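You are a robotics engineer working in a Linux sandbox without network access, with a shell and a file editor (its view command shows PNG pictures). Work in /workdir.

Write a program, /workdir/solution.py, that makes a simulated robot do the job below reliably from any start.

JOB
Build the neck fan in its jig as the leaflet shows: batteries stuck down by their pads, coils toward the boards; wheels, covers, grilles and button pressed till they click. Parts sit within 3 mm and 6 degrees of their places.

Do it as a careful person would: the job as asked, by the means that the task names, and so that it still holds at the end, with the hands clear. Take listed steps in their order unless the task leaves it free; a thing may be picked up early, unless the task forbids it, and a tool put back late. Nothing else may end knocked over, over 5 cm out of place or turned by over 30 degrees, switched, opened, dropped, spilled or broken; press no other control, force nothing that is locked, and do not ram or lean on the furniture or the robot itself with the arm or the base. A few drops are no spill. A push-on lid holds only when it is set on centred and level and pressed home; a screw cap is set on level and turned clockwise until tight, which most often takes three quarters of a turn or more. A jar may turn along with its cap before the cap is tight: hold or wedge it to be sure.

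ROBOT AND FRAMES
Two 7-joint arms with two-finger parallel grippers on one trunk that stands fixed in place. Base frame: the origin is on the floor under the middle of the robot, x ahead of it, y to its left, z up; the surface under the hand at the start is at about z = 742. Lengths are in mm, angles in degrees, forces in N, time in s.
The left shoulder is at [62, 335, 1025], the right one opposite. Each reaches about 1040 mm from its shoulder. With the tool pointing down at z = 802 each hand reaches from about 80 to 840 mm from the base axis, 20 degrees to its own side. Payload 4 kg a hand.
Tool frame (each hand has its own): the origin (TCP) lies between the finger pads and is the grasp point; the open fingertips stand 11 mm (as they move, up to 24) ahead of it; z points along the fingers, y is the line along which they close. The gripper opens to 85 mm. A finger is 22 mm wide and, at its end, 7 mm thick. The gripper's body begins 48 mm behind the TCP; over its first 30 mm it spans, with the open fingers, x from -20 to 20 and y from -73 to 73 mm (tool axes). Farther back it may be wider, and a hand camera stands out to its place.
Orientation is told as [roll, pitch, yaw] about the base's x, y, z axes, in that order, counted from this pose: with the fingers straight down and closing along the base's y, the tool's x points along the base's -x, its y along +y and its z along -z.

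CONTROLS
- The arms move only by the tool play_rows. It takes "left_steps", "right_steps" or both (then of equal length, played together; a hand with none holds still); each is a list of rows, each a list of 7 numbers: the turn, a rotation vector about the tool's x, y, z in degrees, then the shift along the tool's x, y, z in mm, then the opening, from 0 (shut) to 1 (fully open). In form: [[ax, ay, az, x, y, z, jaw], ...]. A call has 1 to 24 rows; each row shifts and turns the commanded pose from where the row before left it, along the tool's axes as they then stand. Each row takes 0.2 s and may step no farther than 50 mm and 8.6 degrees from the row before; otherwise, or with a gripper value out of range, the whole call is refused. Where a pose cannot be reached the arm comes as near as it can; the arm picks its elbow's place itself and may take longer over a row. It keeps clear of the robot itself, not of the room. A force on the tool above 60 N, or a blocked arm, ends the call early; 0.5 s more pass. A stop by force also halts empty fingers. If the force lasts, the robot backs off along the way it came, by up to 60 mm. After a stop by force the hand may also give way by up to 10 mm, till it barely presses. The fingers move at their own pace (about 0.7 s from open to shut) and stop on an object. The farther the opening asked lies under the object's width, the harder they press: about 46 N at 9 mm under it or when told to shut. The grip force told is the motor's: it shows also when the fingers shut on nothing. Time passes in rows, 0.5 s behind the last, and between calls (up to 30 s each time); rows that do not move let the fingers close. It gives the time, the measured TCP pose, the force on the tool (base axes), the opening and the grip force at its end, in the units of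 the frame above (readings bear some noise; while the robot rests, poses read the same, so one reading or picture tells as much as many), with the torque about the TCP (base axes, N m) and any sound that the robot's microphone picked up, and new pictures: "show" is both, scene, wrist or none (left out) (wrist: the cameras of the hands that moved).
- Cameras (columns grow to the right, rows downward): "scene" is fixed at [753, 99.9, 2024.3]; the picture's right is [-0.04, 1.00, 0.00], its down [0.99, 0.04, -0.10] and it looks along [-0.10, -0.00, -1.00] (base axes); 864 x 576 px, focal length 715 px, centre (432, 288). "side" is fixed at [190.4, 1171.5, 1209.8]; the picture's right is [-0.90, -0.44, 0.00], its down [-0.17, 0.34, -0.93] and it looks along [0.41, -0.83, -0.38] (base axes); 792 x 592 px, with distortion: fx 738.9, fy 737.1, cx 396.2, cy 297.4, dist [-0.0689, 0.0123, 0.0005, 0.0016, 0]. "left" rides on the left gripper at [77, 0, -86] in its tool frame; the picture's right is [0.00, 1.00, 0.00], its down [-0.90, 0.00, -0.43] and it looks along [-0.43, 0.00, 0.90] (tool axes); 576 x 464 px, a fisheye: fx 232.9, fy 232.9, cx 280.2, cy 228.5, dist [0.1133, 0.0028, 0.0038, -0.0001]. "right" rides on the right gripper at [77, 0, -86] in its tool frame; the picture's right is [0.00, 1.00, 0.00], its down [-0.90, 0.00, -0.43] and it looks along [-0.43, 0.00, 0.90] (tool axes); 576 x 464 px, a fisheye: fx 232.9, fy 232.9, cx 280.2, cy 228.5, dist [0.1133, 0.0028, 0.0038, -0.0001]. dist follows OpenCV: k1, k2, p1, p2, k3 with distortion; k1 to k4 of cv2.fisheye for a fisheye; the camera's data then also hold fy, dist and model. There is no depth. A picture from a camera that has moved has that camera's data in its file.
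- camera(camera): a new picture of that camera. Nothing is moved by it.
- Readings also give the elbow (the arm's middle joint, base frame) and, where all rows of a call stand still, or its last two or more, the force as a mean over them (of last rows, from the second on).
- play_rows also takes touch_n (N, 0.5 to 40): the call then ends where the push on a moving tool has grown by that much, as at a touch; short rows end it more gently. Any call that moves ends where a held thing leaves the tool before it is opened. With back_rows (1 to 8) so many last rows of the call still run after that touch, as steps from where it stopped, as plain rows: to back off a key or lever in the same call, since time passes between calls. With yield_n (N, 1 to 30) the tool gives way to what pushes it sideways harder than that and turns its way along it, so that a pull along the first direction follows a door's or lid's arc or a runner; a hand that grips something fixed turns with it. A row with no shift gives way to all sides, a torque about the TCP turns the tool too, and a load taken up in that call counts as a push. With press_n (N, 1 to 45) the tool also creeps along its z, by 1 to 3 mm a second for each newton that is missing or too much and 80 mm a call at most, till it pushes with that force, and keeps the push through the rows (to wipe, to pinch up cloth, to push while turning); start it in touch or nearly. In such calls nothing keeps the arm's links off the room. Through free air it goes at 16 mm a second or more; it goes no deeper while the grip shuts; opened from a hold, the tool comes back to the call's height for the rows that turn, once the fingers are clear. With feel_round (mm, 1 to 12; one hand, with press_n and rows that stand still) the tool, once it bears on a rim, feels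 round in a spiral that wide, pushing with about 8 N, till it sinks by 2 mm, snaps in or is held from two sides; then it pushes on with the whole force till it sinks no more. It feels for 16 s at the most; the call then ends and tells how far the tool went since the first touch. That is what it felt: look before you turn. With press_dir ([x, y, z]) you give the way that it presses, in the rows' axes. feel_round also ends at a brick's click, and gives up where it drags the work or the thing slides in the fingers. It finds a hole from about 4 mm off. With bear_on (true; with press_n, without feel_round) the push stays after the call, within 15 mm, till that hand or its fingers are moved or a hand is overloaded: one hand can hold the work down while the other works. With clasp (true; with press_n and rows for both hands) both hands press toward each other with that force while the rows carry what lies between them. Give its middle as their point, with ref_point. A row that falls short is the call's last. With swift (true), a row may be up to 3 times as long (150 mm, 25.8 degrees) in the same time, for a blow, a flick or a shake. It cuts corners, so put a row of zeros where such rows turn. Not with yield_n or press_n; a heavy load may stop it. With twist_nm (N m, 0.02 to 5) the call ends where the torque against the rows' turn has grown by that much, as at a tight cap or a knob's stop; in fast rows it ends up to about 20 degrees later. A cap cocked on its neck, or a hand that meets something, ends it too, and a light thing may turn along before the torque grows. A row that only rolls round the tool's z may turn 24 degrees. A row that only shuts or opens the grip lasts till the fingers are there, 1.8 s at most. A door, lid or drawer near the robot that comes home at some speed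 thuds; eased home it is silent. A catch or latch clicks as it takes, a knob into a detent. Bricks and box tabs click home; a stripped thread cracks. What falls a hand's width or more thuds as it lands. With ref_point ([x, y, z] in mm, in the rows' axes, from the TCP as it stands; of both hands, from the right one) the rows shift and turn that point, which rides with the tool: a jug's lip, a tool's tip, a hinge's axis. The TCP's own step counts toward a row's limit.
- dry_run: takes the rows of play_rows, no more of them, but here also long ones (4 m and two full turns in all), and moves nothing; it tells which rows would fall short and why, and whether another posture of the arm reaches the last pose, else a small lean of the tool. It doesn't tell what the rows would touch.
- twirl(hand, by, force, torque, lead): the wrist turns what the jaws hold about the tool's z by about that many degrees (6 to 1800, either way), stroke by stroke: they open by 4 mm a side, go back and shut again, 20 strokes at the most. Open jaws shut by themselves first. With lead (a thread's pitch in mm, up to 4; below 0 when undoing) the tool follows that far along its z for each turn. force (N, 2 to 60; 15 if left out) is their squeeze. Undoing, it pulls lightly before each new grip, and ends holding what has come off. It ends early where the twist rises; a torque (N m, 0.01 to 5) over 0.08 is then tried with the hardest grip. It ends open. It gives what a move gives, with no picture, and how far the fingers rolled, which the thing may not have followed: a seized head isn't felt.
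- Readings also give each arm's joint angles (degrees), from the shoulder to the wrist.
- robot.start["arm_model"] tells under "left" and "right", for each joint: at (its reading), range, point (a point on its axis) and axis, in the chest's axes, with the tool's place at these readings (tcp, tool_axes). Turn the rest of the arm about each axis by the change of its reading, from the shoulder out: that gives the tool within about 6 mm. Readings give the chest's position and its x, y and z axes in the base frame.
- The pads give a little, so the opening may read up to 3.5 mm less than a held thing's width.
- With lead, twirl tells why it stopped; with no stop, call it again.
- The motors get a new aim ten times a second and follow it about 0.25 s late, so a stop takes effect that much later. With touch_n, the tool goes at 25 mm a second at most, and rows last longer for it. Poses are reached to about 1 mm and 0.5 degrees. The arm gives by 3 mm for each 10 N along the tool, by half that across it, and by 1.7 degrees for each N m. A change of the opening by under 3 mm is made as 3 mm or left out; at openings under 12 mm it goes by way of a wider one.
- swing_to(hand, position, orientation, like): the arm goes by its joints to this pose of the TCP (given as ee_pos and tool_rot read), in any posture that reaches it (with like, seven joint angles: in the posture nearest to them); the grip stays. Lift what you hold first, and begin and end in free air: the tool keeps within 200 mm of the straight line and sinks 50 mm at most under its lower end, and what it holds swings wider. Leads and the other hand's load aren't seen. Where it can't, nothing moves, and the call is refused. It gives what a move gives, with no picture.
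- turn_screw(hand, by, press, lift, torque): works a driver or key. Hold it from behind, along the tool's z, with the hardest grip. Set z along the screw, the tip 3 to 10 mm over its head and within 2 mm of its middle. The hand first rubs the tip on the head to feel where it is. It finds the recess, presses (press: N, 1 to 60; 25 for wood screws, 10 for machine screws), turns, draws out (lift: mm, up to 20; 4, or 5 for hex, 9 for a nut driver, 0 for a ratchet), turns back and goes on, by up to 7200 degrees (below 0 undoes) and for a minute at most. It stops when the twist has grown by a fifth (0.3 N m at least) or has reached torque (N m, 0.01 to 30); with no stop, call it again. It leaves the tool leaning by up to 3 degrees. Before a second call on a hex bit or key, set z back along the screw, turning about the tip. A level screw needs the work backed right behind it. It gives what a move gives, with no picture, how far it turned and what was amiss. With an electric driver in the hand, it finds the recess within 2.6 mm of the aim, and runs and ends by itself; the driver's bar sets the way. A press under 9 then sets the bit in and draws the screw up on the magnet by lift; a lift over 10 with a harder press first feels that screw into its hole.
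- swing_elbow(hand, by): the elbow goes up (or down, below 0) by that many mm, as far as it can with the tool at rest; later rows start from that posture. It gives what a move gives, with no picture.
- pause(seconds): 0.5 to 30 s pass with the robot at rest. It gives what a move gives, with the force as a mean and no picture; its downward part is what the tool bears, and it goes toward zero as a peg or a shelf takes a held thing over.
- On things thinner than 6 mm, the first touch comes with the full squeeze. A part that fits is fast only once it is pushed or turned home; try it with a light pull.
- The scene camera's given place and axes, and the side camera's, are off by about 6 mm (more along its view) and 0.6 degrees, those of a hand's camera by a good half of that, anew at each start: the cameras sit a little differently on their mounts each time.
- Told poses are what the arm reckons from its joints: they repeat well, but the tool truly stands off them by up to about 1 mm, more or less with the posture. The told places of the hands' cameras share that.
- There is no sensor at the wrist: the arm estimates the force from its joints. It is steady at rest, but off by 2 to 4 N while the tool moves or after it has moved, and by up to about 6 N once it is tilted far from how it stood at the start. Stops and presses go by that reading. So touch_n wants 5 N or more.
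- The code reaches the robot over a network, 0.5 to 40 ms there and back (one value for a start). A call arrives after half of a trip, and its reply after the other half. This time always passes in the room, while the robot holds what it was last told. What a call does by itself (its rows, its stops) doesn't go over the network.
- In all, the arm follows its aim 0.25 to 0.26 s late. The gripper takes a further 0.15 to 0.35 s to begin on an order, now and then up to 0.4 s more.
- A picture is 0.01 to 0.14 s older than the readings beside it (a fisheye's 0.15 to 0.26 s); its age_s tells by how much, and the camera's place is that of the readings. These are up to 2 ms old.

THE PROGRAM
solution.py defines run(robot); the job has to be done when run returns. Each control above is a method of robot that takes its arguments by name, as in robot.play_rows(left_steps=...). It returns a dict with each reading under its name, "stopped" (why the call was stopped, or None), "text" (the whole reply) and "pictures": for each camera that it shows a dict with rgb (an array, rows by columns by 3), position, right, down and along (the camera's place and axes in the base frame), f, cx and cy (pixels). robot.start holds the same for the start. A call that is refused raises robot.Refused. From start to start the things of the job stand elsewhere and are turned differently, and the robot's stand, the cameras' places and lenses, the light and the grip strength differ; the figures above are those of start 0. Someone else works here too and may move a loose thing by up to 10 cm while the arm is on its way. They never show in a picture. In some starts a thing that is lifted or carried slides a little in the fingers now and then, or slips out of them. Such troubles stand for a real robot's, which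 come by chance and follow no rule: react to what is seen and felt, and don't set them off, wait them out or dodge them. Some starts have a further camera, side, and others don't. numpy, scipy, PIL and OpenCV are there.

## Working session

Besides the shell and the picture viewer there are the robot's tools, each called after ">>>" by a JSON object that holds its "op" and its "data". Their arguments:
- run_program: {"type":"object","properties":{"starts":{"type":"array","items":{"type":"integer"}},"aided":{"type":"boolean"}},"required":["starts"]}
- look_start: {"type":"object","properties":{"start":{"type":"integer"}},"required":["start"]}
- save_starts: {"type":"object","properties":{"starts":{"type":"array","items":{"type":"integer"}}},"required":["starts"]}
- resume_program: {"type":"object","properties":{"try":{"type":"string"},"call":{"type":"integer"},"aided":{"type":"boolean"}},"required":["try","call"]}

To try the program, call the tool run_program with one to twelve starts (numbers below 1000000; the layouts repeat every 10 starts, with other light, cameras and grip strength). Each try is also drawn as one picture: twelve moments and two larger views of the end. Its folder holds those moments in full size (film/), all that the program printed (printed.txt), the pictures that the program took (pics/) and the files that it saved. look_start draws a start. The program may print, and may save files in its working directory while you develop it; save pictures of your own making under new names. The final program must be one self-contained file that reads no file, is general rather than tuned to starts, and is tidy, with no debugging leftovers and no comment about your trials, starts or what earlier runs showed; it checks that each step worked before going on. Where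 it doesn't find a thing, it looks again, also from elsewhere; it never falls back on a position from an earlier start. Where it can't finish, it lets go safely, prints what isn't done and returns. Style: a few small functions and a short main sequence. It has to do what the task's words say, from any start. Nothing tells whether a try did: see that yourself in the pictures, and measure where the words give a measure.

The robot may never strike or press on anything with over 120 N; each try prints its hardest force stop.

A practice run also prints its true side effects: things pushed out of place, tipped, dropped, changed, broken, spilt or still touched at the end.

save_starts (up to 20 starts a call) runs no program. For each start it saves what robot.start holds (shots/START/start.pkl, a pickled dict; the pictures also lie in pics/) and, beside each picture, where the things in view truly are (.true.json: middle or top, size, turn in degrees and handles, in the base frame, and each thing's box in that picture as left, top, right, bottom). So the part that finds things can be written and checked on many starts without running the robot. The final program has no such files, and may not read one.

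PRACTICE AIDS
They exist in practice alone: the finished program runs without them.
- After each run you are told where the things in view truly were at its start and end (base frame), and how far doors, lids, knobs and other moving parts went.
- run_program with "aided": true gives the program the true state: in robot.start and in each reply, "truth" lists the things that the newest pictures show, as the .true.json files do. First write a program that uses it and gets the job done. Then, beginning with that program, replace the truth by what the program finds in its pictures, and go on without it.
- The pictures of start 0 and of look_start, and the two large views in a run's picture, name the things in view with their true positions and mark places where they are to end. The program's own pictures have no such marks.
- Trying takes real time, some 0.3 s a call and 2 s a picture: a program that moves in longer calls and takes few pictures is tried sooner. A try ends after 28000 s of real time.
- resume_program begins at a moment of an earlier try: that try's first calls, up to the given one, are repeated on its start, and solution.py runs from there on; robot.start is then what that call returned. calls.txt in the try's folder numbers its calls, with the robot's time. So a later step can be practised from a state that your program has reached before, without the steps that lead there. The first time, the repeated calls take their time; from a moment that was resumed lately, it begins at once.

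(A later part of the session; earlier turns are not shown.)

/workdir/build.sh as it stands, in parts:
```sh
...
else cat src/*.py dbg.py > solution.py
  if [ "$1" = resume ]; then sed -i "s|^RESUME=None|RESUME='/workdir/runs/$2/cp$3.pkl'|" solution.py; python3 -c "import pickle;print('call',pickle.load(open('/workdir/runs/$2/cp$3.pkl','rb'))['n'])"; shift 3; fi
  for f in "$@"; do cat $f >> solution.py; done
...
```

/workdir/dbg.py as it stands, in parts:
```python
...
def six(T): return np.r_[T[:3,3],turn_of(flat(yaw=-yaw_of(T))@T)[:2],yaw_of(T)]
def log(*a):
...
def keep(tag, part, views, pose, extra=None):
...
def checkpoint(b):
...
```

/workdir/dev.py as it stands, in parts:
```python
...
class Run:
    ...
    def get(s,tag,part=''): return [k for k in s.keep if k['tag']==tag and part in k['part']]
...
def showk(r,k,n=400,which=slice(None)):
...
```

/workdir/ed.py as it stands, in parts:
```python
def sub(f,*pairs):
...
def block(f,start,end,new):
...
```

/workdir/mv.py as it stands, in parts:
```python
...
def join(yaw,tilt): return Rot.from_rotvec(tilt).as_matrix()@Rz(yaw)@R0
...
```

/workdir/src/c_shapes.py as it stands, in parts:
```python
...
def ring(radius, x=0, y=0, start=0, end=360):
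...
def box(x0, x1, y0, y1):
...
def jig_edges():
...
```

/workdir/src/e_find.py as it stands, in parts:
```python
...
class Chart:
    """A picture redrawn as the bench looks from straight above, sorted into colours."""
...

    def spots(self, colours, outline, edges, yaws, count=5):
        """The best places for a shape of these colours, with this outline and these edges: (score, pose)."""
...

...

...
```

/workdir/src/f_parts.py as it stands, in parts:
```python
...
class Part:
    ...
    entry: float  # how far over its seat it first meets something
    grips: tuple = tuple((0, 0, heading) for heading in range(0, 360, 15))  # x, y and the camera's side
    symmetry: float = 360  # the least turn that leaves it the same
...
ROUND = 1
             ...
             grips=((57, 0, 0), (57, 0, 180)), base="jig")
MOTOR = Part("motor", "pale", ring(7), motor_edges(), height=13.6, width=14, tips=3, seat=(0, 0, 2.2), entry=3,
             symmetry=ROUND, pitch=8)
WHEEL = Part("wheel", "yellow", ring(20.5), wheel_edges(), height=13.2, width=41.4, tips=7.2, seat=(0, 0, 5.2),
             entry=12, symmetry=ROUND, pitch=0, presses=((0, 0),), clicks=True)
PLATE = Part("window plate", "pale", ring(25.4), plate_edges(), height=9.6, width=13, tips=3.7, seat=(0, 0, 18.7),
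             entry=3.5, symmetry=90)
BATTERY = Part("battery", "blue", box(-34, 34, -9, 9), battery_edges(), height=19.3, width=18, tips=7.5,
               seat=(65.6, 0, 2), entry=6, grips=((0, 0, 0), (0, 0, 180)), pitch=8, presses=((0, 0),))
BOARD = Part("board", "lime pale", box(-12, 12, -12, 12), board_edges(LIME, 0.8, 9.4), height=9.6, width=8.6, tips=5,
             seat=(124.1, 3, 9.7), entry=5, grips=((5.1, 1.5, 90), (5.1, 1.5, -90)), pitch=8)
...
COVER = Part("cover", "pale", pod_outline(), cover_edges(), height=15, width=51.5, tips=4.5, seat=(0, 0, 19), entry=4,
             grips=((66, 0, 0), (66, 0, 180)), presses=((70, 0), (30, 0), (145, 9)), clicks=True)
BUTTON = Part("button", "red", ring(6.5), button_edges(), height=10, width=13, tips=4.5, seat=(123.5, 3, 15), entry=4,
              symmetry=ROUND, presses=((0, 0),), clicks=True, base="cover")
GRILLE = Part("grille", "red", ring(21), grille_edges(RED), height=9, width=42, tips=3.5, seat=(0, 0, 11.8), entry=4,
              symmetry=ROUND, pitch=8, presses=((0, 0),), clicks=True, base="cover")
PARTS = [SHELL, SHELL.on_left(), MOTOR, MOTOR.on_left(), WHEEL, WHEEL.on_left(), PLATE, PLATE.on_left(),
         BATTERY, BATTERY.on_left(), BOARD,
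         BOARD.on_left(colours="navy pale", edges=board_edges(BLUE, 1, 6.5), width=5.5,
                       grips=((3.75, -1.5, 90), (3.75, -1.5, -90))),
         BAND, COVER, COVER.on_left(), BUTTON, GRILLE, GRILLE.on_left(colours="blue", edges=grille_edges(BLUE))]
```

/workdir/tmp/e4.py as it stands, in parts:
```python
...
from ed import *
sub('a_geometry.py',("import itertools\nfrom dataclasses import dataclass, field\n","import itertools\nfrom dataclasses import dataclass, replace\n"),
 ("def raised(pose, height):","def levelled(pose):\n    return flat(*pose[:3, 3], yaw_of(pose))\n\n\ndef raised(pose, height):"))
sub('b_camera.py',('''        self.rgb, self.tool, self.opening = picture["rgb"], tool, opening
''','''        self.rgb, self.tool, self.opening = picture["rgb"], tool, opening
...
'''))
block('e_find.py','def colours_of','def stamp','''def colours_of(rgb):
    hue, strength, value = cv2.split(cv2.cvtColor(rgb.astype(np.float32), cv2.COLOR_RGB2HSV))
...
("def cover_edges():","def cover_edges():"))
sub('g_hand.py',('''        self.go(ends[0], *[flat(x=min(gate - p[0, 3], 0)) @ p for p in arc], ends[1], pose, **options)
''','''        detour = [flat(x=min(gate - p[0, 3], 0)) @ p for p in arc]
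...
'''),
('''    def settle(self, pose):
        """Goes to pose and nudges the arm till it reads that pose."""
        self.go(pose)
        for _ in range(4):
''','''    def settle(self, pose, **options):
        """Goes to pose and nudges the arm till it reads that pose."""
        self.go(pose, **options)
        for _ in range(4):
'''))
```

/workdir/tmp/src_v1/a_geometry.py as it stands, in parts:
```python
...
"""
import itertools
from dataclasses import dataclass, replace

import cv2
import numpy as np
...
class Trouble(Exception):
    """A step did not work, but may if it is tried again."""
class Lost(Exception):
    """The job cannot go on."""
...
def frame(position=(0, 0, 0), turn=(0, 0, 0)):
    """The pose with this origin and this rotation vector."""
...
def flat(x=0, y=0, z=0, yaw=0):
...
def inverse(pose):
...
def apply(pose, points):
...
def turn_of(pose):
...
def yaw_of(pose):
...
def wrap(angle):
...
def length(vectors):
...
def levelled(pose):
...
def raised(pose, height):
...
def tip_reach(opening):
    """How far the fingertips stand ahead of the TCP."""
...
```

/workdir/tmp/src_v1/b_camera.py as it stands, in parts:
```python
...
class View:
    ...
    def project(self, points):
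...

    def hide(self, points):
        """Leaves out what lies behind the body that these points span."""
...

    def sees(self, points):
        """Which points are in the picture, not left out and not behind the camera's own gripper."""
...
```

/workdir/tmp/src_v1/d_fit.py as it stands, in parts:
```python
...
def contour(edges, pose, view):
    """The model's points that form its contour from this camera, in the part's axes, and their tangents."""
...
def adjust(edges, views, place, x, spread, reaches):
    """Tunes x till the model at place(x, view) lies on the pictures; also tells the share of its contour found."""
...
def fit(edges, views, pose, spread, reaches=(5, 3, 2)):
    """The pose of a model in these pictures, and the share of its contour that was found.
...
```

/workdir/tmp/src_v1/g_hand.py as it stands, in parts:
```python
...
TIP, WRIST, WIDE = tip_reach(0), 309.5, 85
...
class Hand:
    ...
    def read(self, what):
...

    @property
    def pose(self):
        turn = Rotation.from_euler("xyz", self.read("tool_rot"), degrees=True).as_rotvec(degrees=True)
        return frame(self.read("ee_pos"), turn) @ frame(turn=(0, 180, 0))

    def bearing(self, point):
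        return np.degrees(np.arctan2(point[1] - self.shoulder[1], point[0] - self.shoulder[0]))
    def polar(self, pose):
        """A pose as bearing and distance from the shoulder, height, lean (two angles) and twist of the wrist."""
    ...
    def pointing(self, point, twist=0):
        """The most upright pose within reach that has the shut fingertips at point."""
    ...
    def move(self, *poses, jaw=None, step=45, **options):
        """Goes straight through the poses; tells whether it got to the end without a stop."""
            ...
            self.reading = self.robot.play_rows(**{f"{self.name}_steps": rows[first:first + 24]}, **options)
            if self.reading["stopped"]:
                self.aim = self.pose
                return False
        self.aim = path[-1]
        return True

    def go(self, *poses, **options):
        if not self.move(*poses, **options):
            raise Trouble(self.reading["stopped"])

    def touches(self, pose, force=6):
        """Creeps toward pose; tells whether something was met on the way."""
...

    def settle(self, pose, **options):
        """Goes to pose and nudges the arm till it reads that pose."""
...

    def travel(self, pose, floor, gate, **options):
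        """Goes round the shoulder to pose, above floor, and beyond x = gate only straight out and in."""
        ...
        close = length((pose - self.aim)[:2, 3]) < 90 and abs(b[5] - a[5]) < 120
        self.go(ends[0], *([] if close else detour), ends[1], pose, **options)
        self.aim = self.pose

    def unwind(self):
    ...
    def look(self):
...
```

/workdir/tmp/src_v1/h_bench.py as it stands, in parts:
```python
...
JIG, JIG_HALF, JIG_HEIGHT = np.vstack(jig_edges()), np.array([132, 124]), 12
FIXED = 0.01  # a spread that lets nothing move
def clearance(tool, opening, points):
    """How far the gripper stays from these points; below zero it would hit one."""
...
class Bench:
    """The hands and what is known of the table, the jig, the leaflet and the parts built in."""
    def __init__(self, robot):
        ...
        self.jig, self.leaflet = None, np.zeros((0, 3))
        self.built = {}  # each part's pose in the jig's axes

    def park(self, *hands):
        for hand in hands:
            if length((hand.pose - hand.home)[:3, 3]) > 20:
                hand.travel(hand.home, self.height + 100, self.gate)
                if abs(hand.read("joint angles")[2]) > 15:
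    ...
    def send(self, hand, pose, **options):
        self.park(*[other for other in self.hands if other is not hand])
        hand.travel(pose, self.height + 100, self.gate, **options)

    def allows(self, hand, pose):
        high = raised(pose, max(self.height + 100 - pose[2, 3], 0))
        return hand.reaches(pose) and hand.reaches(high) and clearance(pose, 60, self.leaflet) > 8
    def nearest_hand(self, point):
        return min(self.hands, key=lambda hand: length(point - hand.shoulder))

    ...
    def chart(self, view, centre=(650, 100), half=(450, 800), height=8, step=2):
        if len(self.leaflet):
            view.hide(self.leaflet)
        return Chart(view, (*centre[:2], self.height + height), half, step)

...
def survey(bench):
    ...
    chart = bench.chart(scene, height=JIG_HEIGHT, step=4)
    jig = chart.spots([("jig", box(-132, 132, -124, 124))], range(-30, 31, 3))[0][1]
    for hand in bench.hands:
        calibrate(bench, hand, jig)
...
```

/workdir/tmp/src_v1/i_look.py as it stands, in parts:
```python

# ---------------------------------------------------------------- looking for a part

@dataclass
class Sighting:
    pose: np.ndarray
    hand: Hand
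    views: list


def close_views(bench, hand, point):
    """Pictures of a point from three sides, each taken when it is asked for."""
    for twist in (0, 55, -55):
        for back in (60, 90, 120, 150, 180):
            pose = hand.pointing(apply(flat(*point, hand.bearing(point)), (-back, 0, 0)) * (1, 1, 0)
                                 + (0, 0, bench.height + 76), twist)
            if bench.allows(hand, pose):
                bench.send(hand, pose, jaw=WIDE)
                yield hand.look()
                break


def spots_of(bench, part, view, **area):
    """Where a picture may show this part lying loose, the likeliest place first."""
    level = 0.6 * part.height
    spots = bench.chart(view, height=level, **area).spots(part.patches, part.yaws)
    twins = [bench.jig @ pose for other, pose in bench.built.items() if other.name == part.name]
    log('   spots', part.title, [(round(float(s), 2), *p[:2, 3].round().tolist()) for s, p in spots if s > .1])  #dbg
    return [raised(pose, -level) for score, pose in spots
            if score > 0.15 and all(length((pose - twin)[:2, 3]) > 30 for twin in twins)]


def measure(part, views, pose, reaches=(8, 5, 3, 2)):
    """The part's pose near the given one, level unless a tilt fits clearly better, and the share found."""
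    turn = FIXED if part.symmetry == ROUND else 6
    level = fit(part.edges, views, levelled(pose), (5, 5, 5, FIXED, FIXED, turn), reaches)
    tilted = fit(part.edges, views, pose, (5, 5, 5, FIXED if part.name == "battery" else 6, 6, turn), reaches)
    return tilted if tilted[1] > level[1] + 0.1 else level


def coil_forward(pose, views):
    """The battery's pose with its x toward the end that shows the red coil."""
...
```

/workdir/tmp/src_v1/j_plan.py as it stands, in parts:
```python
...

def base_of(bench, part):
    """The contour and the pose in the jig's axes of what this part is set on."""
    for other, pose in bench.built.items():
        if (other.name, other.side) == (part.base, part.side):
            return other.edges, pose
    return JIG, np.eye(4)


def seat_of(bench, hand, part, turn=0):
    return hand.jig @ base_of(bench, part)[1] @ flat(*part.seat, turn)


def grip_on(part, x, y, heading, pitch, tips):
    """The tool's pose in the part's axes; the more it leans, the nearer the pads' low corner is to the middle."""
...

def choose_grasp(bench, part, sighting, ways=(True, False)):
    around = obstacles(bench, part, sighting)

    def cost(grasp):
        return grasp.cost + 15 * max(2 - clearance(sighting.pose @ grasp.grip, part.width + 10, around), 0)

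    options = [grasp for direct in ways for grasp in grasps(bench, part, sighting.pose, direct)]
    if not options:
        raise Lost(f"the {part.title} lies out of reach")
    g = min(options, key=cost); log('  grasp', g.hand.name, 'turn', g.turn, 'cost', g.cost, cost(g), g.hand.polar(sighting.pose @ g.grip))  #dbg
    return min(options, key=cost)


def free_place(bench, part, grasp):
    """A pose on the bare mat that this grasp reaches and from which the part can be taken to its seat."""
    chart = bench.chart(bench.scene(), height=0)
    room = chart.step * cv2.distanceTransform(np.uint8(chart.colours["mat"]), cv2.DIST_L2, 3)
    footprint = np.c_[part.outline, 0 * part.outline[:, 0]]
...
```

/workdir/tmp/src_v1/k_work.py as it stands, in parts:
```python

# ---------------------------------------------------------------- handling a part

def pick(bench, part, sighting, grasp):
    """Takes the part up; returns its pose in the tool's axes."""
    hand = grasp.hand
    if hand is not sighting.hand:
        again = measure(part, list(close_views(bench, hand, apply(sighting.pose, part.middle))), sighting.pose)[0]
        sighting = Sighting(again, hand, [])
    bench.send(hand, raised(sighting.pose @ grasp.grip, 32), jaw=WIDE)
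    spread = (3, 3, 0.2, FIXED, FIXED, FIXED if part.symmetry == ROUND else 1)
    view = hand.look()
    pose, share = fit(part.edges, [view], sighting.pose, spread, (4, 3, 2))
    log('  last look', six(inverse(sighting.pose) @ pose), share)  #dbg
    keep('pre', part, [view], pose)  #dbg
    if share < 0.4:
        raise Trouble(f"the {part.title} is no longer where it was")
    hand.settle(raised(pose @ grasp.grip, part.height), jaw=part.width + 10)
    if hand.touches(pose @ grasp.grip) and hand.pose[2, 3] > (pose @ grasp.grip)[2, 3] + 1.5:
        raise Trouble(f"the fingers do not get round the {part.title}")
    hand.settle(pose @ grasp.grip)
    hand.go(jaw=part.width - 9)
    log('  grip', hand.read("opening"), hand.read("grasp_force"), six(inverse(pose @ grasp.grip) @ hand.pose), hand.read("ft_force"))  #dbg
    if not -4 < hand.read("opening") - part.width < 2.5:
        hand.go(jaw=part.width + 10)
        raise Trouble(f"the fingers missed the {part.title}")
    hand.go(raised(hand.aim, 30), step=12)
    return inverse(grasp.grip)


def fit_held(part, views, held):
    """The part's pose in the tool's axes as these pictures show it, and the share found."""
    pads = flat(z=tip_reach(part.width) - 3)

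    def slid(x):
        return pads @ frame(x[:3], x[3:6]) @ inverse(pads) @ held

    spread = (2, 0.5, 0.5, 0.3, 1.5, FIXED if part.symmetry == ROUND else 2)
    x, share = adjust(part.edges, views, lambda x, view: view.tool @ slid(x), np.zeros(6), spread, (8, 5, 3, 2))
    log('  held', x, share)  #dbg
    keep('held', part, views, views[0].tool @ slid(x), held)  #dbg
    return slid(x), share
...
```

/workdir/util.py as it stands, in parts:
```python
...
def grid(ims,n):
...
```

```bash
cd /workdir && python3 - <<'EOF'
from ed import *
block('e_find.py','    def spots(',None,'''    def contour_share(self, edges, pose, falls):
        """For each point, how much of the contour is seen if the model is moved there from this pose."""
        points, eye = apply(pose, contour(edges, pose, self.view)[0]), self.view.pose[:3, 3]
        points = eye + (points - eye) * (eye[2] - self.points[0, 0, 2]) / (eye[2] - points[:, 2:])
        cells = np.round((points - pose[:3, 3])[:, :2] / self.step).astype(int)
        ways = np.round((np.degrees(np.arctan2(edges[:, 4], edges[:, 3])) + yaw_of(pose)) / 15).astype(int) % 24
        return sum(np.roll(falls[c][way], -cell, (1, 0)) for c, way, cell in zip(edges[:, 8], ways, cells)) / len(edges)

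    def spots(self, shape, count=5):
        """The best places for a shape with its middle at the chart's height: (score, pose)."""
        edges = shape.edges[::len(shape.edges) // 80 + 1]
        falls = {channel: self.falls(int(channel)) for channel in set(edges[:, 8])}

        def score(yaw):
            pose = flat(*self.points.mean(axis=(0, 1)), yaw) @ frame(-shape.middle)
            path = shape.outline @ pose[:2, :2].T
            return (self.contour_share(edges, pose, falls) ** 2 * np.minimum(self.share(shape.colours, path) / 0.7, 1)
                    * (1 - 0.7 * self.share(shape.colours, path, width=6)))

        scores = np.array([score(yaw) for yaw in shape.yaws])
        best, spots = scores.max(axis=0), []
        for _ in range(count):
            i, j = np.unravel_index(best.argmax(), best.shape)
            pose = flat(*self.points[i, j], shape.yaws[scores[:, i, j].argmax()])
            spots.append((best[i, j], raised(pose, -shape.middle[2])))
            best[length(self.points - self.points[i, j]) < 25] = 0
        return spots

''')
sub('h_bench.py',('''    jig = chart.spots([("jig", box(-132, 132, -124, 124))], range(-30, 31, 3))[0][1]
''','''    plate = SimpleNamespace(colours="jig", outline=box(-132, 132, -124, 124), edges=jig_edges()[0],
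                            middle=np.zeros(3), yaws=range(-30, 31, 2))
    jig = chart.spots(plate)[0][1]
'''),
('''    def park(self''','''    @property
    def floor(self):
        """The least height at which a hand carries a part over everything on the bench."""
        return self.height + JIG_HEIGHT + 46 + max([22] + [pose[2, 3] + p.height for p, pose in self.built.items()])

    def park(self'''),
('''            if length((hand.pose - hand.home)[:3, 3]) > 20:
                hand.travel(hand.home, self.height + 100, self.gate)''','''            if not hand.parked:
                hand.travel(hand.home, self.floor, self.gate)'''),
('hand.travel(pose, self.height + 100, self.gate, **options)','hand.travel(pose, self.floor, self.gate, **options)'),
('max(self.height + 100 - pose[2, 3], 0)','max(self.floor - pose[2, 3], 0)'),
('''        return min(self.hands, key=lambda hand: length(point - hand.shoulder))''','''        return min(self.hands, key=lambda hand: max(length(point - hand.shoulder), 720) + 20 * hand.parked
                   + length(point - hand.shoulder) / 100)'''))
sub('a_geometry.py',('import dataclass, replace\n','import dataclass, replace\nfrom types import SimpleNamespace\n'))
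sub('g_hand.py',('''    def bearing(self''','''    @property
    def parked(self):
        return length((self.pose - self.home)[:3, 3]) < 20

    def bearing(self'''),
('''            if self.reading["stopped"]:
                self.aim = self.pose
                return False
        self.aim = path[-1]
        return True
''','''            if self.reading["stopped"]:
                self.aim = self.pose
                if "left the tool" in self.reading["stopped"]:
                    raise Trouble("it slipped out of the fingers")
                return False
        miss = inverse(path[-1]) @ self.pose
        drift = 0 if length(self.read("ft_force")) > 8 else 0.25 if length(miss[:3, 3]) < 6 else 1
        self.aim = path[-1] @ frame(drift * miss[:3, 3], drift * turn_of(miss))
        return True
'''),
('''        self.go(ends[0], *([] if close else detour), ends[1], pose, **options)
        self.aim = self.pose
''','''        self.go(ends[0], *(ends if close else detour), ends[1], pose, **options)
'''))
block('g_hand.py','    def settle(','    def travel(','''    def settle(self, pose):
        """Comes down to pose again and again till the joints' friction leaves the tool right over it."""
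        self.go(pose)
        for _ in range(6):
            if length((self.pose - pose)[:2, 3]) > 0.5:
                self.go(raised(pose, 3), pose)

''')
open('src/i_look.py','w').write('''
# ---------------------------------------------------------------- looking for a part

@dataclass
class Sighting:
    pose: np.ndarray
    hand: Hand
    views: list


def close_views(bench, hand, point):
    """Pictures of a point from three sides, each taken when it is asked for."""
    for twist in (0, 55, -55):
        for back in (60, 90, 120, 150, 180):
            pose = hand.pointing(apply(flat(*point[:2], bench.height + 80, hand.bearing(point)), (-back, 0, 0)), twist)
            if bench.allows(hand, pose):
                bench.send(hand, pose, jaw=WIDE)
                yield hand.look()
                break


def spots_of(bench, part, view, heights=(0,), **area):
    """Where a picture may show this part at one of these heights over the table, the likeliest place first."""
    spots = [spot for z in heights for spot in bench.chart(view, height=z + part.middle[2], **area).spots(part)]
    twins = [bench.jig @ pose for other, pose in bench.built.items() if other.name == part.name]
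    log('   spots', part.title, [(round(float(s), 2), *p[:3, 3].round().tolist()) for s, p in sorted(spots, key=lambda spot: -spot[0])[:4]])  #dbg
    return [pose for score, pose in sorted(spots, key=lambda spot: -spot[0])
            if score > 0.1 and all(length((pose - twin)[:2, 3]) > 15 for twin in twins)]


def measure(part, views, pose):
    """The part's pose near the given one, level unless a tilt fits clearly better, and the share found."""
    middle, turn = frame(part.middle), FIXED if part.symmetry == ROUND else 6
    edges = part.edges - np.r_[part.middle, np.zeros(6)]
    level = fit(edges, views, levelled(pose @ middle), (5, 5, 5, FIXED, FIXED, turn), (8, 5, 3, 2))
    roll = 0 if part.name == "battery" else 1
    tilts = [(0, 0)] if level[1] > 0.8 else [(0, 0), (0, 18), (0, -18), (18 * roll, 0), (-18 * roll, 0)]
    tilted = max((fit(edges, views, pose @ middle @ frame(turn=(*tilt, 0)), (5, 5, 5, 8 * roll + FIXED, 8, turn),
                      (8, 5, 3, 2)) for tilt in tilts), key=lambda found: found[1])
    pose, share = tilted if tilted[1] > level[1] + 0.08 else level
    return pose @ inverse(middle), share


def coil_forward(pose, views):
    """The battery's pose with its x toward the end that shows the red coil."""
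    def redness(end):
        points = apply(end, list(itertools.product((34.5, 35.5, 36.5), (-2, 0, 2), (8, 10, 12, 14))))
        colours = [cv2.remap(view.rgb, view.project(points)[None].astype(np.float32), None, cv2.INTER_LINEAR)[0]
                   for view in views]
        return np.maximum(np.array(colours, float) @ (1, -2, 1), 0).mean()

    log('   coil', redness(pose), redness(pose @ flat(yaw=180)))  #dbg
    return max(pose, pose @ flat(yaw=180), key=redness)


def inspect(bench, hand, part, guess):
    """Looks closely for the part round a guess; None if it is not there."""
    point, half = apply(guess, part.middle), 60 + length(part.outline - part.middle[:2]).max()
    views = list(close_views(bench, hand, point))
    if len(views) < 2:
        return None
    pose, share = measure(part, views, guess)
    if share < 0.85:
        heights = (0, 12, 24, 36, 46) if bench.on_jig(point, 40) else (0,)
        spots = spots_of(bench, part, views[0], heights, centre=point, half=(half, half), step=half / 100)
        pose, share = max([(pose, share)] + [measure(part, views, spot) for spot in spots[:2 + len(heights)]],
                          key=lambda found: found[1])
    log('  seen', part.title, hand.name, six(pose) - [0, 0, bench.height, 0, 0, 0], share)  #dbg
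    keep('seen', part, views, pose)  #dbg
    if share < 0.65:
        return None
    return Sighting(coil_forward(pose, views) if part.name == "battery" else pose, hand, views)


def guesses(bench, part):
    """Places worth a close look: from the scene camera first, then from a sweep with the hands' cameras."""
    spots = spots_of(bench, part, bench.scene())
    pair = part.side == "right" and part.name in ("motor", "wheel", "window plate", "battery")
    yield from sorted(spots[:1 + pair], key=lambda pose: pose[1, 3]) + spots[1 + pair:2]
    yield from spots_of(bench, part, bench.scene())[:3]
    for x, y in ((760, 620), (760, 330), (430, 620), (430, 250), (600, 50), (430, -100), (760, -120), (760, -420),
                 (430, -420)):
        point = np.array([min(x, bench.gate + 60), y, bench.height + 170])
        hand = bench.nearest_hand(point)
        bench.send(hand, hand.pointing(point - (60, 0, 0)), jaw=WIDE)
        yield from spots_of(bench, part, hand.look(), centre=(x + 50, y), half=(280, 280), step=1.5)[:1]


def find(bench, part, hints):
    for guess in itertools.chain(hints, guesses(bench, part)):
        sighting = inspect(bench, bench.nearest_hand(apply(guess, part.middle)), part, guess)
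        if sighting:
            return sighting
    raise Lost(f"the {part.title} is nowhere to be seen the right way up")


def obstacles(bench, part, sighting):
    """Points on top of the jig, of the parts built in and of whatever the pictures show on the mat round a part."""
    taken, bare = False, False
    for view in sighting.views:
        chart = Chart(view.without(apply(sighting.pose, part.body)),
                      (*apply(sighting.pose, part.middle)[:2], bench.height + 3), (110, 110), 2)
        taken, bare = taken | chart.bench, bare | (chart.colours["mat"] > 0)
    taken = cv2.morphologyEx(np.uint8(taken & ~bare), cv2.MORPH_OPEN, np.ones((2, 2))) > 0
    return np.vstack([chart.points[taken & ~bench.on_jig(chart.points, 12)] + (0, 0, 17),
                      chart.points[bench.on_jig(chart.points, 1)] + (0, 0, JIG_HEIGHT - 3),
                      apply(bench.jig, JIG[:, :3] * (1, 1, 2)),
                      *[apply(bench.jig @ pose, other.edges[:, :3]) for other, pose in bench.built.items()]])

''')
block('b_camera.py','    def hide(','    def sees(','''    def without(self, points):
        """This view with all left out that lies behind the body which these points span."""
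        view, hull = copy(self), cv2.convexHull(self.project(points).astype(np.int32))
        view.free = cv2.polylines(cv2.fillPoly(self.free.copy(), [hull], 0), [hull], True, 0, 5)
        return view

''')
sub('a_geometry.py',('import itertools\n','import itertools\nfrom copy import copy\n'))
sub('h_bench.py',('''        if len(self.leaflet):
            view.hide(self.leaflet)
        return Chart(view, (''','''        view = view.without(self.leaflet) if len(self.leaflet) else view
        return Chart(view, ('''))
block('j_plan.py','def base_of','def grip_on','''def base_of(bench, part):
    """The built-in part that this one is set on; None for the jig."""
    return next((other for other in bench.built if (other.name, other.side) == (part.base, part.side)), None)


def seat_of(bench, hand, part, turn=0):
    return hand.jig @ bench.built.get(base_of(bench, part), np.eye(4)) @ flat(*part.seat, turn)


''')
block('j_plan.py','def choose_grasp','def free_place','''def choose_grasp(bench, part, sighting, ways=(True, False)):
    """The easiest grasp that has room for the fingers and has not failed here before."""
    around = obstacles(bench, part, sighting)

    def cost(grasp):
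        tool = sighting.pose @ grasp.grip
        failures = sum(length(off[:3, 3]) < 8 and length(turn_of(off)) < 35 for off in inverse(tool) @ bench.failed)
        return grasp.cost + 15 * max(1 - clearance(tool, part.width + 10, around), 0) + 10 * failures

    options = [grasp for direct in ways for grasp in grasps(bench, part, sighting.pose, direct)]
    if not options:
        raise Lost(f"the {part.title} lies out of reach")
    g = min(options, key=cost); log('  grasp', g.hand.name, 'turn', g.turn, 'cost', g.cost, cost(g), g.hand.polar(sighting.pose @ g.grip))  #dbg
    return min(options, key=cost)


''')
sub('h_bench.py',('''in the jig's axes
''','''in the jig's axes
        self.failed = np.zeros((0, 4, 4))  # the tool's poses at grasps that failed
'''))
open('src/k_work.py','w').write('''
# ---------------------------------------------------------------- handling a part

CARRY = 22  # mm a row
SHIFTS = [(0, 0), *map(tuple, ring(0.8)[:-1:8]), *map(tuple, ring(1.6)[4::8])]


def holds(hand, part):
    return max(part.width - 5.5, 2) < hand.read("opening") < part.width + 2.5


def pick(bench, part, sighting, grasp):
    """Takes the part up; returns its pose in the tool's axes."""
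    hand = grasp.hand
    if hand is not sighting.hand:
        sighting = inspect(bench, hand, part, sighting.pose) or sighting
    bench.send(hand, raised(sighting.pose @ grasp.grip, 32), jaw=WIDE)
    view = hand.look()
    spread = (3, 3, 0.2, FIXED, FIXED, FIXED if part.symmetry == ROUND else 1)
    pose, share = fit(part.edges, [view], sighting.pose, spread, (4, 3, 2))
    log('  last look', six(inverse(sighting.pose) @ pose), share)  #dbg
    keep('pre', part, [view], pose)  #dbg
    if share < 0.4:
        raise Trouble("it is no longer where it was")
    tool = pose @ grasp.grip
    hand.go(raised(tool, part.height + 3), jaw=part.width + 10)
    if not hand.touches(tool) or hand.pose[2, 3] < tool[2, 3] + 1.5:
        hand.go(jaw=part.width - 2)
        hand.go(jaw=part.width - 9)
    log('  grip', hand.read("opening"), hand.read("grasp_force"), six(inverse(tool) @ hand.pose), hand.read("ft_force"))  #dbg
    if not holds(hand, part):
        bench.failed = np.r_[bench.failed, [tool]]
        hand.go(jaw=part.width + 10)
        raise Trouble("the fingers did not get hold of it")
    held = frame((inverse(hand.pose) @ tool)[:3, 3] * (1, 0, 1)) @ inverse(grasp.grip)
    hand.go(raised(hand.aim, 30), step=10)
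    return held


def release(hand, part):
    hand.go(jaw=part.width + 4)
    hand.go(raised(hand.aim, 30), step=10)


def set_down(bench, hand, part, held, place):
    """Sets the part down at this place; returns the place."""
    tool = place @ inverse(held)
    bench.send(hand, raised(tool, 20), step=CARRY)
    hand.touches(raised(tool, -6))
    log('  set down', six(place), (hand.pose - tool)[:3, 3], hand.read("joint angles"))  #dbg
    release(hand, part)
    return place


def fit_held(part, views, held):
    """The part's pose in the tool's axes as these pictures show it; it may be squeezed but must not have slid."""
    pads = flat(z=tip_reach(part.width) - 3)
    squeeze, turn = min(views[0].opening / part.width, 1) if part.width > 30 else 1, part.symmetry != ROUND

    def slid(x, scale=1):
        return pads @ frame(x[:3], x[3:6]) @ np.diag([1, scale, 1, 1]) @ inverse(pads) @ held

    def fitted(spread, reaches):
        return adjust(part.edges, views, lambda x, view: view.tool @ slid(x, squeeze + x[6]), np.zeros(7),
                      (*spread, turn + FIXED, 0.02), reaches)

    x, share = fitted((0.7, 0.5, 0.1, 0.1, 0.3), (3, 2, 2))
    far, far_share = fitted((4, 0.5, 4, 0.3, 5), (10, 6, 4, 2))
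    log('  held', x, share, '|', far[[0, 2, 4]], far_share)  #dbg
    keep('held', part, views, views[0].tool @ slid(x, squeeze + x[6]), held)  #dbg
    if share < max(0.35, far_share - 0.15) or abs(x[0]) > 1.8:
        raise Trouble("it slid in the fingers")
    return slid(x)


def see_base(bench, hand, part, views):
    """Brings the pose of what the part is set on up to date from these pictures."""
    base = base_of(bench, part)
    if base:
        pose, share = fit(base.edges, views, hand.jig @ bench.built[base], (1, 1, 0.1, FIXED, FIXED, 0.5), (4, 3, 2))
        log('  base', six(inverse(hand.jig @ bench.built[base]) @ pose), share)  #dbg
        keep('base', part, views, pose, base.edges)  #dbg
        if share > 0.7:
            bench.built[base] = inverse(hand.jig) @ pose


def aim(bench, hand, part, held, turn):
    """Brings the part over its seat, looking at both; returns the tool's pose with the part seated."""
    hover = seat_of(bench, hand, part, turn) @ inverse(held)
    hover = raised(hover, max(part.entry + 10, bench.floor - 6 - hover[2, 3]))
    aside = hand.jig @ flat(y=-apply(inverse(hand.jig) @ hover, (-30, 0, 70))[1], z=6) @ inverse(hand.jig) @ hover
    views = []
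    for pose in [aside] * int(bench.allows(hand, aside)) + [hover]:
        bench.send(hand, pose, step=CARRY)
        views.append(hand.look())
    held = fit_held(part, views, held)
    see_base(bench, hand, part, [view.without(apply(view.tool @ held, part.body)) for view in views])
    return seat_of(bench, hand, part, turn) @ inverse(held)


def lower(hand, part, seated):
    """Lowers the part into its seat, trying a little to each side while it bears on something."""
    def proud(shift):
        hand.go(raised(hand.aim, max(seated[2, 3] + part.entry + 1 - hand.aim[2, 3], 0)),
                flat(*shift, part.entry + 1) @ seated)
        met = hand.touches(flat(*shift, part.stop - 6) @ seated, force=8)
        log('  lower', np.array(shift), met, (hand.pose - seated)[:3, 3], hand.read("ft_force"))  #dbg
        return hand.pose[2, 3] - seated[2, 3] - part.stop

    if hand.touches(raised(seated, part.entry + 2)):
        raise Trouble("something is in its way")
    if part.name == "wheel":  # the fingers have no room in the well, so the wheel drops the last bit onto its shaft
        return hand.settle(raised(seated, part.stop))
    heights = {}
    for shift in SHIFTS:
        heights[shift] = proud(shift)
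        if heights[shift] < 0.9:
            return None
    if min(heights.values()) > 2.5 or not any(proud(shift) < min(heights.values()) + 0.5
                                              for shift in sorted(heights, key=heights.get)[:3] * 2):
        raise Trouble("it does not go into its seat")


def carry(bench, part, sighting, grasp):
    """Takes the part to its seat, or first to a handier place; returns where it was let go."""
    hand = grasp.hand
    place = free_place(bench, part, grasp) if grasp.turn is None else None
    held = pick(bench, part, sighting, grasp)
    try:
        if place is not None:
            return set_down(bench, hand, part, held, place)
        lower(hand, part, aim(bench, hand, part, held, grasp.turn))
        release(hand, part)
        return seat_of(bench, hand, part)
    except Trouble as trouble:
        print(f"{part.title}: {trouble}")
        log('  TROUBLE', trouble)  #dbg
        hand.go()
        return set_down(bench, hand, part, held, sighting.pose) if holds(hand, part) else hand.pose @ held


def in_seat(bench, part, sighting, proud=0):
    """Whether the pictures show the part in its seat, or no more than proud above it."""
    hand, pose = sighting.hand, sighting.pose
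    if length((pose - seat_of(bench, hand, part))[:3, 3]) > 15:
        return False
    see_base(bench, hand, part, [view.without(apply(pose, part.body)) for view in sighting.views])
    off = inverse(seat_of(bench, hand, part)) @ pose
    off = off @ flat(yaw=-part.symmetry * round(yaw_of(off) / part.symmetry))
    rise = (apply(off, part.body) - part.body)[:, 2].max()
    log('  CHECK', part.title, six(off), 'rise', rise, six(inverse(hand.jig) @ pose))  #dbg
    return length((apply(off, part.middle) - part.middle)[:2]) < 2.2 and abs(yaw_of(off)) < 4.5 and rise < 3 + proud


def press(bench, hand, part, pose):
    """Presses the part home with shut fingers; tells whether it clicked, if it is one that clicks."""
    for x, y in part.presses:
        point = apply(pose, (x, y, part.height))
        top = hand.pointing(point, wrap(yaw_of(hand.jig) - hand.bearing(point)))
        bench.send(hand, raised(top, 14), jaw=0)
        idle = hand.read("ft_force")
        hand.touches(raised(top, -6))
        clicked = False
        for _ in range(16):
            log('  press', (hand.pose - top)[:3, 3], hand.read("ft_force") - idle)  #dbg
            missing = idle + (0, 0, 52 if part.clicks else 32) - hand.read("ft_force")
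            clicked = bool(hand.reading.get("heard"))
            if clicked or missing[2] < 3:
                break
            hand.move(frame(np.clip(-missing / (6, 6, 2), -4, 4)) @ hand.aim, step=2)
        hand.robot.pause(seconds=2)
        hand.go(raised(top, 20), step=10)
        if clicked:
            return True
    return not part.clicks


def build_in(bench, part):
    """Finds the part, sets it in and presses it, till pictures show it home."""
    hints, pressed = [], not part.presses
    for _ in range(12):
        try:
            sighting = find(bench, part, hints)
            hints = [sighting.pose]
            if not in_seat(bench, part, sighting, proud=0 if pressed else 3):
                if hasattr(part, 'n') and part.n > 2: break  #dbg
                part.n = getattr(part, 'n', 0) + 1  #dbg
                pressed = not part.presses
                hints = [carry(bench, part, sighting, choose_grasp(bench, part, sighting))]
            elif not pressed:
                pressed = press(bench, sighting.hand, part, sighting.pose)
                if not pressed: break  #dbg
            else:
                bench.built[part] = inverse(sighting.hand.jig) @ sighting.pose
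                return
        except Trouble as trouble:
            print(f"{part.title}: {trouble}")
            log('  TROUBLE', trouble)  #dbg
    raise Lost(f"the {part.title} could not be built in")


def clear_batteries(bench):
    """Moves any battery that lies on the jig or against another thing to the bare mat."""
    for guess in spots_of(bench, BATTERY, bench.scene())[:2]:
        sighting = inspect(bench, bench.nearest_hand(guess[:3, 3]), BATTERY, guess)
        if sighting:
            near = np.abs(apply(inverse(sighting.pose), obstacles(bench, BATTERY, sighting)))
            if np.sum((near[:, 0] < 46) & (near[:, 1] < 21)) > 10:
                carry(bench, BATTERY, sighting, choose_grasp(bench, BATTERY, sighting, ways=(False,)))


def run(robot):
    bench = Bench(robot)
    try:
        survey(bench)
        clear_batteries(bench)
        for part in PARTS:
            log('PART', part.title); checkpoint(bench)  #dbg
            build_in(bench, part)
    except (Trouble, Lost, robot.Refused) as trouble:
        print(f"Stopped: {trouble}.")
    bench.park(*bench.hands)
    missing = [part.title for part in PARTS if part not in bench.built]
    print("Not done: " + ", ".join(missing) if missing else "The neck fan is built.")
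''')
sub('f_parts.py',('''    grips: tuple = tuple(''','''    stop: float = 0  # how far over its seat it is let go
    grips: tuple = tuple('''),('tips=3, seat=(0, 0, 2.2)','tips=3.5, seat=(0, 0, 2.2)'),('entry=12, symmetry','entry=12, stop=10.4, symmetry'),
('''tips=7.5,
               seat=(65.6, 0, 2), entry=6,''','''tips=5.5,
               seat=(65.6, 0, 2), entry=6, stop=2,'''),('width=8.6, tips=5,','width=8.6, tips=4.5,'),
('''             grips=((66, 0, 0)''','''             stop=2, grips=((66, 0, 0)'''),('''              symmetry=ROUND, presses''','''              stop=2, symmetry=ROUND, presses'''),
('''              symmetry=ROUND, pitch=8, presses''','''              stop=2, symmetry=ROUND, pitch=8, presses'''))
sub('i_look.py',('''    yield from spots_of(bench, part, bench.scene())[:3]
''','''    yield from spots_of(bench, part, bench.scene())[:3]
    if QUICK: return  #dbg
'''))
sub('/workdir/dbg.py',('RESUME=None','QUICK=True\nRESUME=None'))
EOF
./build.sh
```

```text
1203 solution.py
```

>>> {"op": "run_program", "data": {"starts": [5,10], "aided": true}}

```text
start 5: the program ran to its end; ended at 1050 s after 616 calls; force stops 0; side effects: none; picture: runs/012_start5/film.png
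truly, at the start (base frame, mm): left bare shell middle [393.0, 328.0, 748.0], turned 94.0 degrees; blower motor middle [660.0, 410.0, 744.0], turned -39.0 degrees; window plate middle [813.0, 596.0, 742.0], turned -64.0 degrees; padded battery middle [442.0, -212.0, 747.0], turned -149.0 degrees; charging board middle [324.0, 549.0, 742.0], turned -62.0 degrees; right bare shell middle [590.0, -28.0, 748.0], turned -90.0 degrees; blower motor middle [489.0, -223.0, 744.0], turned -57.0 degrees; window plate middle [299.0, -28.0, 742.0], turned -62.0 degrees; padded battery middle [726.0, -63.0, 747.0], turned 101.0 degrees; control board middle [690.0, -301.0, 742.0], turned -54.0 degrees; neck band middle [797.0, 408.0, 743.0], turned -41.0 degrees; blower wheel middle [512.0, 677.0, 744.0], turned 132.0 degrees; left shell cover middle [466.0, 467.0, 745.0], turned 106.0 degrees; blue intake grille middle [735.0, 540.0, 742.0], turned 156.0 degrees; blower wheel middle [620.0, -198.0, 744.0], turned -91.0 degrees; right shell cover middle [590.0, -116.0, 746.0], turned -90.0 degrees
truly, at the end (base frame, mm): left bare shell middle [583.0, 231.0, 760.0], turned -90.0 degrees; blower motor middle [513.0, 236.0, 758.0], turned -53.0 degrees; window plate middle [514.0, 236.0, 774.0], turned -89.0 degrees; padded battery middle [442.0, -212.0, 747.0], turned -149.0 degrees; charging board middle [324.0, 549.0, 742.0], turned -62.0 degrees; right bare shell middle [583.0, 92.0, 760.0], turned -90.0 degrees; blower motor middle [514.0, 85.0, 758.0], turned -42.0 degrees; window plate middle [515.0, 86.0, 774.0], turned -89.0 degrees; padded battery middle [726.0, -63.0, 747.0], turned 101.0 degrees; control board middle [690.0, -301.0, 742.0], turned -54.0 degrees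; neck band middle [797.0, 408.0, 743.0], turned -41.0 degrees; blower wheel middle [513.0, 236.0, 761.0], turned 86.0 degrees; left shell cover middle [466.0, 467.0, 745.0], turned 106.0 degrees; blue intake grille middle [735.0, 540.0, 742.0], turned 156.0 degrees; blower wheel middle [514.0, 85.0, 761.0], turned -110.0 degrees; right shell cover middle [590.0, -116.0, 746.0], turned -90.0 degrees
right window plate: it is no longer where it was
right battery: it slid in the fingers
right battery: it slid in the fingers
right battery: it slid in the fingers
Stopped: the right battery could not be built in.
Not done: right battery, left battery, right board, left board, neck band, right cover, left cover, right button, right grille, left grille

start 10: the program ran to its end; ended at 992 s after 577 calls; force stops 0; side effects: none; picture: runs/012_start10/film.png
truly, at the start (base frame, mm): left bare shell middle [642.0, 320.0, 756.0], turned -84.0 degrees; blower motor middle [472.0, 174.0, 751.0], turned 168.0 degrees; window plate middle [697.0, 605.0, 749.0], turned -142.0 degrees; padded battery middle [870.0, -160.0, 754.0], turned 140.0 degrees; charging board middle [853.0, 471.0, 749.0], turned -64.0 degrees; right bare shell middle [710.0, -54.0, 756.0], turned -84.0 degrees; blower motor middle [744.0, -303.0, 751.0], turned 34.0 degrees; window plate middle [596.0, -311.0, 749.0], turned 4.0 degrees; padded battery middle [707.0, -377.0, 754.0], turned 131.0 degrees; control board middle [735.0, -243.0, 749.0], turned -55.0 degrees; neck band middle [575.0, 408.0, 751.0], turned -163.0 degrees; blower wheel middle [594.0, 691.0, 751.0], turned -60.0 degrees; left shell cover middle [352.0, 285.0, 752.0], turned -170.0 degrees; blue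 intake grille middle [712.0, 412.0, 749.0], turned -76.0 degrees; blower wheel middle [958.0, -305.0, 751.0], turned 148.0 degrees; right shell cover middle [699.0, -154.0, 754.0], turned -89.0 degrees
truly, at the end (base frame, mm): left bare shell middle [649.0, 201.0, 768.0], turned -84.0 degrees; blower motor middle [579.0, 200.0, 765.0], turned -171.0 degrees; window plate middle [579.0, 199.0, 781.0], turned -175.0 degrees; padded battery middle [870.0, -160.0, 754.0], turned 140.0 degrees; charging board middle [853.0, 471.0, 749.0], turned -64.0 degrees; right bare shell middle [663.0, 62.0, 768.0], turned -84.0 degrees; blower motor middle [595.0, 50.0, 765.0], turned 40.0 degrees; window plate middle [595.0, 49.0, 781.0], turned 6.0 degrees; padded battery middle [666.0, 57.0, 768.0], turned 6.0 degrees; control board middle [735.0, -243.0, 749.0], turned -55.0 degrees; neck band middle [575.0, 408.0, 751.0], turned -163.0 degrees; blower wheel middle [579.0, 200.0, 769.0], turned -104.0 degrees; left shell cover middle [352.0, 285.0, 752.0], turned -170.0 degrees; blue intake grille middle [712.0, 412.0, 749.0], turned -76.0 degrees; blower wheel middle [595.0, 50.0, 769.0], turned -138.0 degrees; right shell cover middle [699.0, -154.0, 754.0], turned -89.0 degrees
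right shell: it is no longer where it was
right battery: it slid in the fingers
right battery: it slid in the fingers
Stopped: the right battery could not be built in.
Not done: right battery, left battery, right board, left board, neck band, right cover, left cover, right button, right grille, left grille
```

```bash
cd /workdir; sed -n '/PART right battery/,$p' runs/012_start10/out.txt | grep -v -e spots -e coil | cut -c1-150; sed -n '/PART right battery/,$p' runs/012_start5/out.txt | grep -e grip -e held -e 'set down' | cut -c1-150 | head -3; grep -h -B3 'no longer' runs/012*/out.txt | cut -c1-150; grep -h -e lower runs/012*/out.txt | cut -c1-70
```

```text
[478 805s] PART right battery
[489 830s]   seen right battery right [ 708.16 -379.29    0.7     0.     -0.    130.44] 0.96
[489 830s]   grasp right turn 0 cost 13.36 13.36 [ -4.38 650.34 776.76   5.67   5.64 134.82]
[493 839s]   last look [-0.44 -0.79 -0.05  0.   -0.    0.  ] 0.89
[497 845s]   grip 18.0 42.3 [ 1.16  0.21 -0.64  0.41  0.1  -0.06] [0.2 1.  3.7]
[502 853s]   held [-2.75  0.34 -0.02 -0.    0.02  0.26  0.   -0.07] 1.0 | [-2.59 -0.74 -0.17] 1.0
[502 853s]   TROUBLE it slid in the fingers
[506 862s]   set down [ 708.16 -379.29  745.97    0.     -0.    130.44] [-0.66 -0.89 -0.15] [-18.6  71.5 -40.6  43.2  33.   79.1 122.9]
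[517 881s]   seen right battery right [ 707.08 -380.1     1.12   -0.     -0.    130.11] 0.96
[517 881s]   grasp right turn 0 cost 13.34 13.34 [ -4.45 649.32 777.18   5.7    5.61 134.57]
[521 889s]   last look [ 0.05 -0.57 -0.06 -0.   -0.   -0.04] 0.89
[525 894s]   grip 18.0 42.7 [ 0.06 -0.1   0.43  0.09  0.1   0.07] [1.7 1.2 1.2]
[530 903s]   held [-0.    0.23  0.   -0.   -0.    0.14 -0.   -0.01] 0.65 | [-3.34 -0.78  0.01] 1.0
[530 903s]   TROUBLE it slid in the fingers
[534 912s]   set down [ 707.08 -380.1   746.39   -0.     -0.    130.11] [-0.08  0.44  0.04] [-18.4  71.2 -38.9  43.2  31.1  78.6 123.6]
[545 930s]   seen right battery right [ 706.8  -379.85    0.58   -0.     -0.    130.06] 0.96
[545 930s]   grasp right turn 0 cost 13.33 13.33 [ -4.43 649.02 776.64   5.71   5.61 134.49]
[549 938s]   last look [-2.65 -0.6  -0.05  0.   -0.   -0.07] 0.89
[553 944s]   grip 18.0 42.8 [ 0.11 -0.16 -0.51  0.13 -0.1  -0.21] [0.5 1.4 4.4]
[558 952s]   held [-0.62  0.32 -0.01 -0.    0.    0.25 -0.   -0.02] 1.0 | [-0.61 -0.09  0.08] 1.0
[558 952s]   base [ 0.11 -0.   -0.01  0.    0.    0.14] 1.0
[561 957s]   lower [0 0] False [1.53 0.72 2.06] [-1.  -0.1  7.6]
[575 985s]   seen right battery left [664.62  56.58  14.87  -0.     0.     6.45] 0.96
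[575 985s]   base [ 0.04  0.2   0.26 -0.   -0.   -0.03] 0.99
[575 985s]   CHECK right battery [ 4.12 -0.19  0.53  0.   -0.    0.18] rise 0.53 [-13.53 -74.99   3.07   0.    -0.     0.19]
[577 992s] END real 613 cpu 36 pics 136
[531 910s]   grip 18.0 44.7 [-0.59 -0.03  0.7  -0.1   0.1  -0.15] [-0.9 -0.3  0.7]
[539 922s]   held [ 1.95 -0.17  0.02 -0.   -0.04  0.08 -0.01  0.02] 0.75 | [-4.71  0.35  0.91] 1.0
[543 931s]   set down [ 443.27 -211.42  739.08    0.      0.   -149.07] [ 0.82 -0.08  1.53] [ 39.7  71.2 -46.1  49.3  45.1  73.2  74.6]
[83 176s]   seen right shell right [642.3  -68.02   0.32   0.    -0.     6.3 ] 1.0
[83 176s]   grasp right turn 0 cost 3.03 3.03 [ 22.77 692.97 772.89  -0.    -0.   -16.48]
[86 180s]   last look [-2.75 -1.69 -0.01  0.   -0.    0.03] 0.07
[86 180s]   TROUBLE it is no longer where it was
--
[408 705s]   grasp left turn -270 cost 0.46 0.46 [-56.32 430.4  766.05   0.    -0.   -21.09]
[421 729s]   seen right window plate left [299.29 -28.04  -0.08  -0.    -0.    28.02] 1.0
[424 732s]   last look [-0. -0.  0.  0. -0. -0.] 0.0
[424 732s]   TROUBLE it is no longer where it was
[109 215s]   lower [0 0] True [0.85 0.05 0.52] [-0.7  1.1  2.1]
[152 295s]   lower [0 0] True [ 0.76 -0.49 -0.07] [-1.5 -1.5 -0.5]
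[192 357s]   lower [0 0] False [-0.    0.79 -1.36] [-1.8 -0.2  8.9]
[232 416s]   lower [0 0] False [ 0.51 -0.03 -0.92] [-3.3  0.7  8.4]
[426 724s]   lower [0 0] True [ 0.08 -0.05  0.03] [ 0.4 -0.2  2.9]
[467 790s]   lower [0 0] True [ 0.79  0.02 -0.08] [-2.4 -1.3  1.4]
[561 957s]   lower [0 0] False [1.53 0.72 2.06] [-1.  -0.1  7.6]
[113 222s]   lower [0 0] True [ 1.   -0.02  0.07] [0.9 1.5 0.4]
[188 355s]   lower [0 0] False [ 2.96  0.41 -0.57] [2.5 0.9 5.2]
[229 428s]   lower [0 0] True [ 0.41 -0.02 -0.71] [ 1.2 -0.5 -0.3]
[269 489s]   lower [0 0] True [ 0.3  -0.2  -0.24] [-0.6  0.2  2.2]
[450 770s]   lower [0 0] True [ 0.7  -0.41  0.36] [-0.3  1.7  2.2]
[491 838s]   lower [0 0] True [ 0.56 -0.25 -0.14] [-0.6  0.3  3.6]
```

```bash
cd /workdir && python3 - <<'EOF'
from dev import *
r=Run('012_start10'); K=r.get('seen','right battery')
ims=showk(r,K[-2],330)+showk(r,r.get('pre','battery')[-1],330)+showk(r,r.get('held','battery')[-1],330)+showk(r,K[-1],330,slice(0,2))
r=Run('012_start5'); K=r.get('seen','right battery')
ims+=showk(r,K[-2],330,slice(0,2))+showk(r,r.get('pre','battery')[-1],330)+showk(r,r.get('held','battery')[-1],330,slice(1,2))
save('a',grid(ims,4))
EOF
```

```text
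(no output)
```

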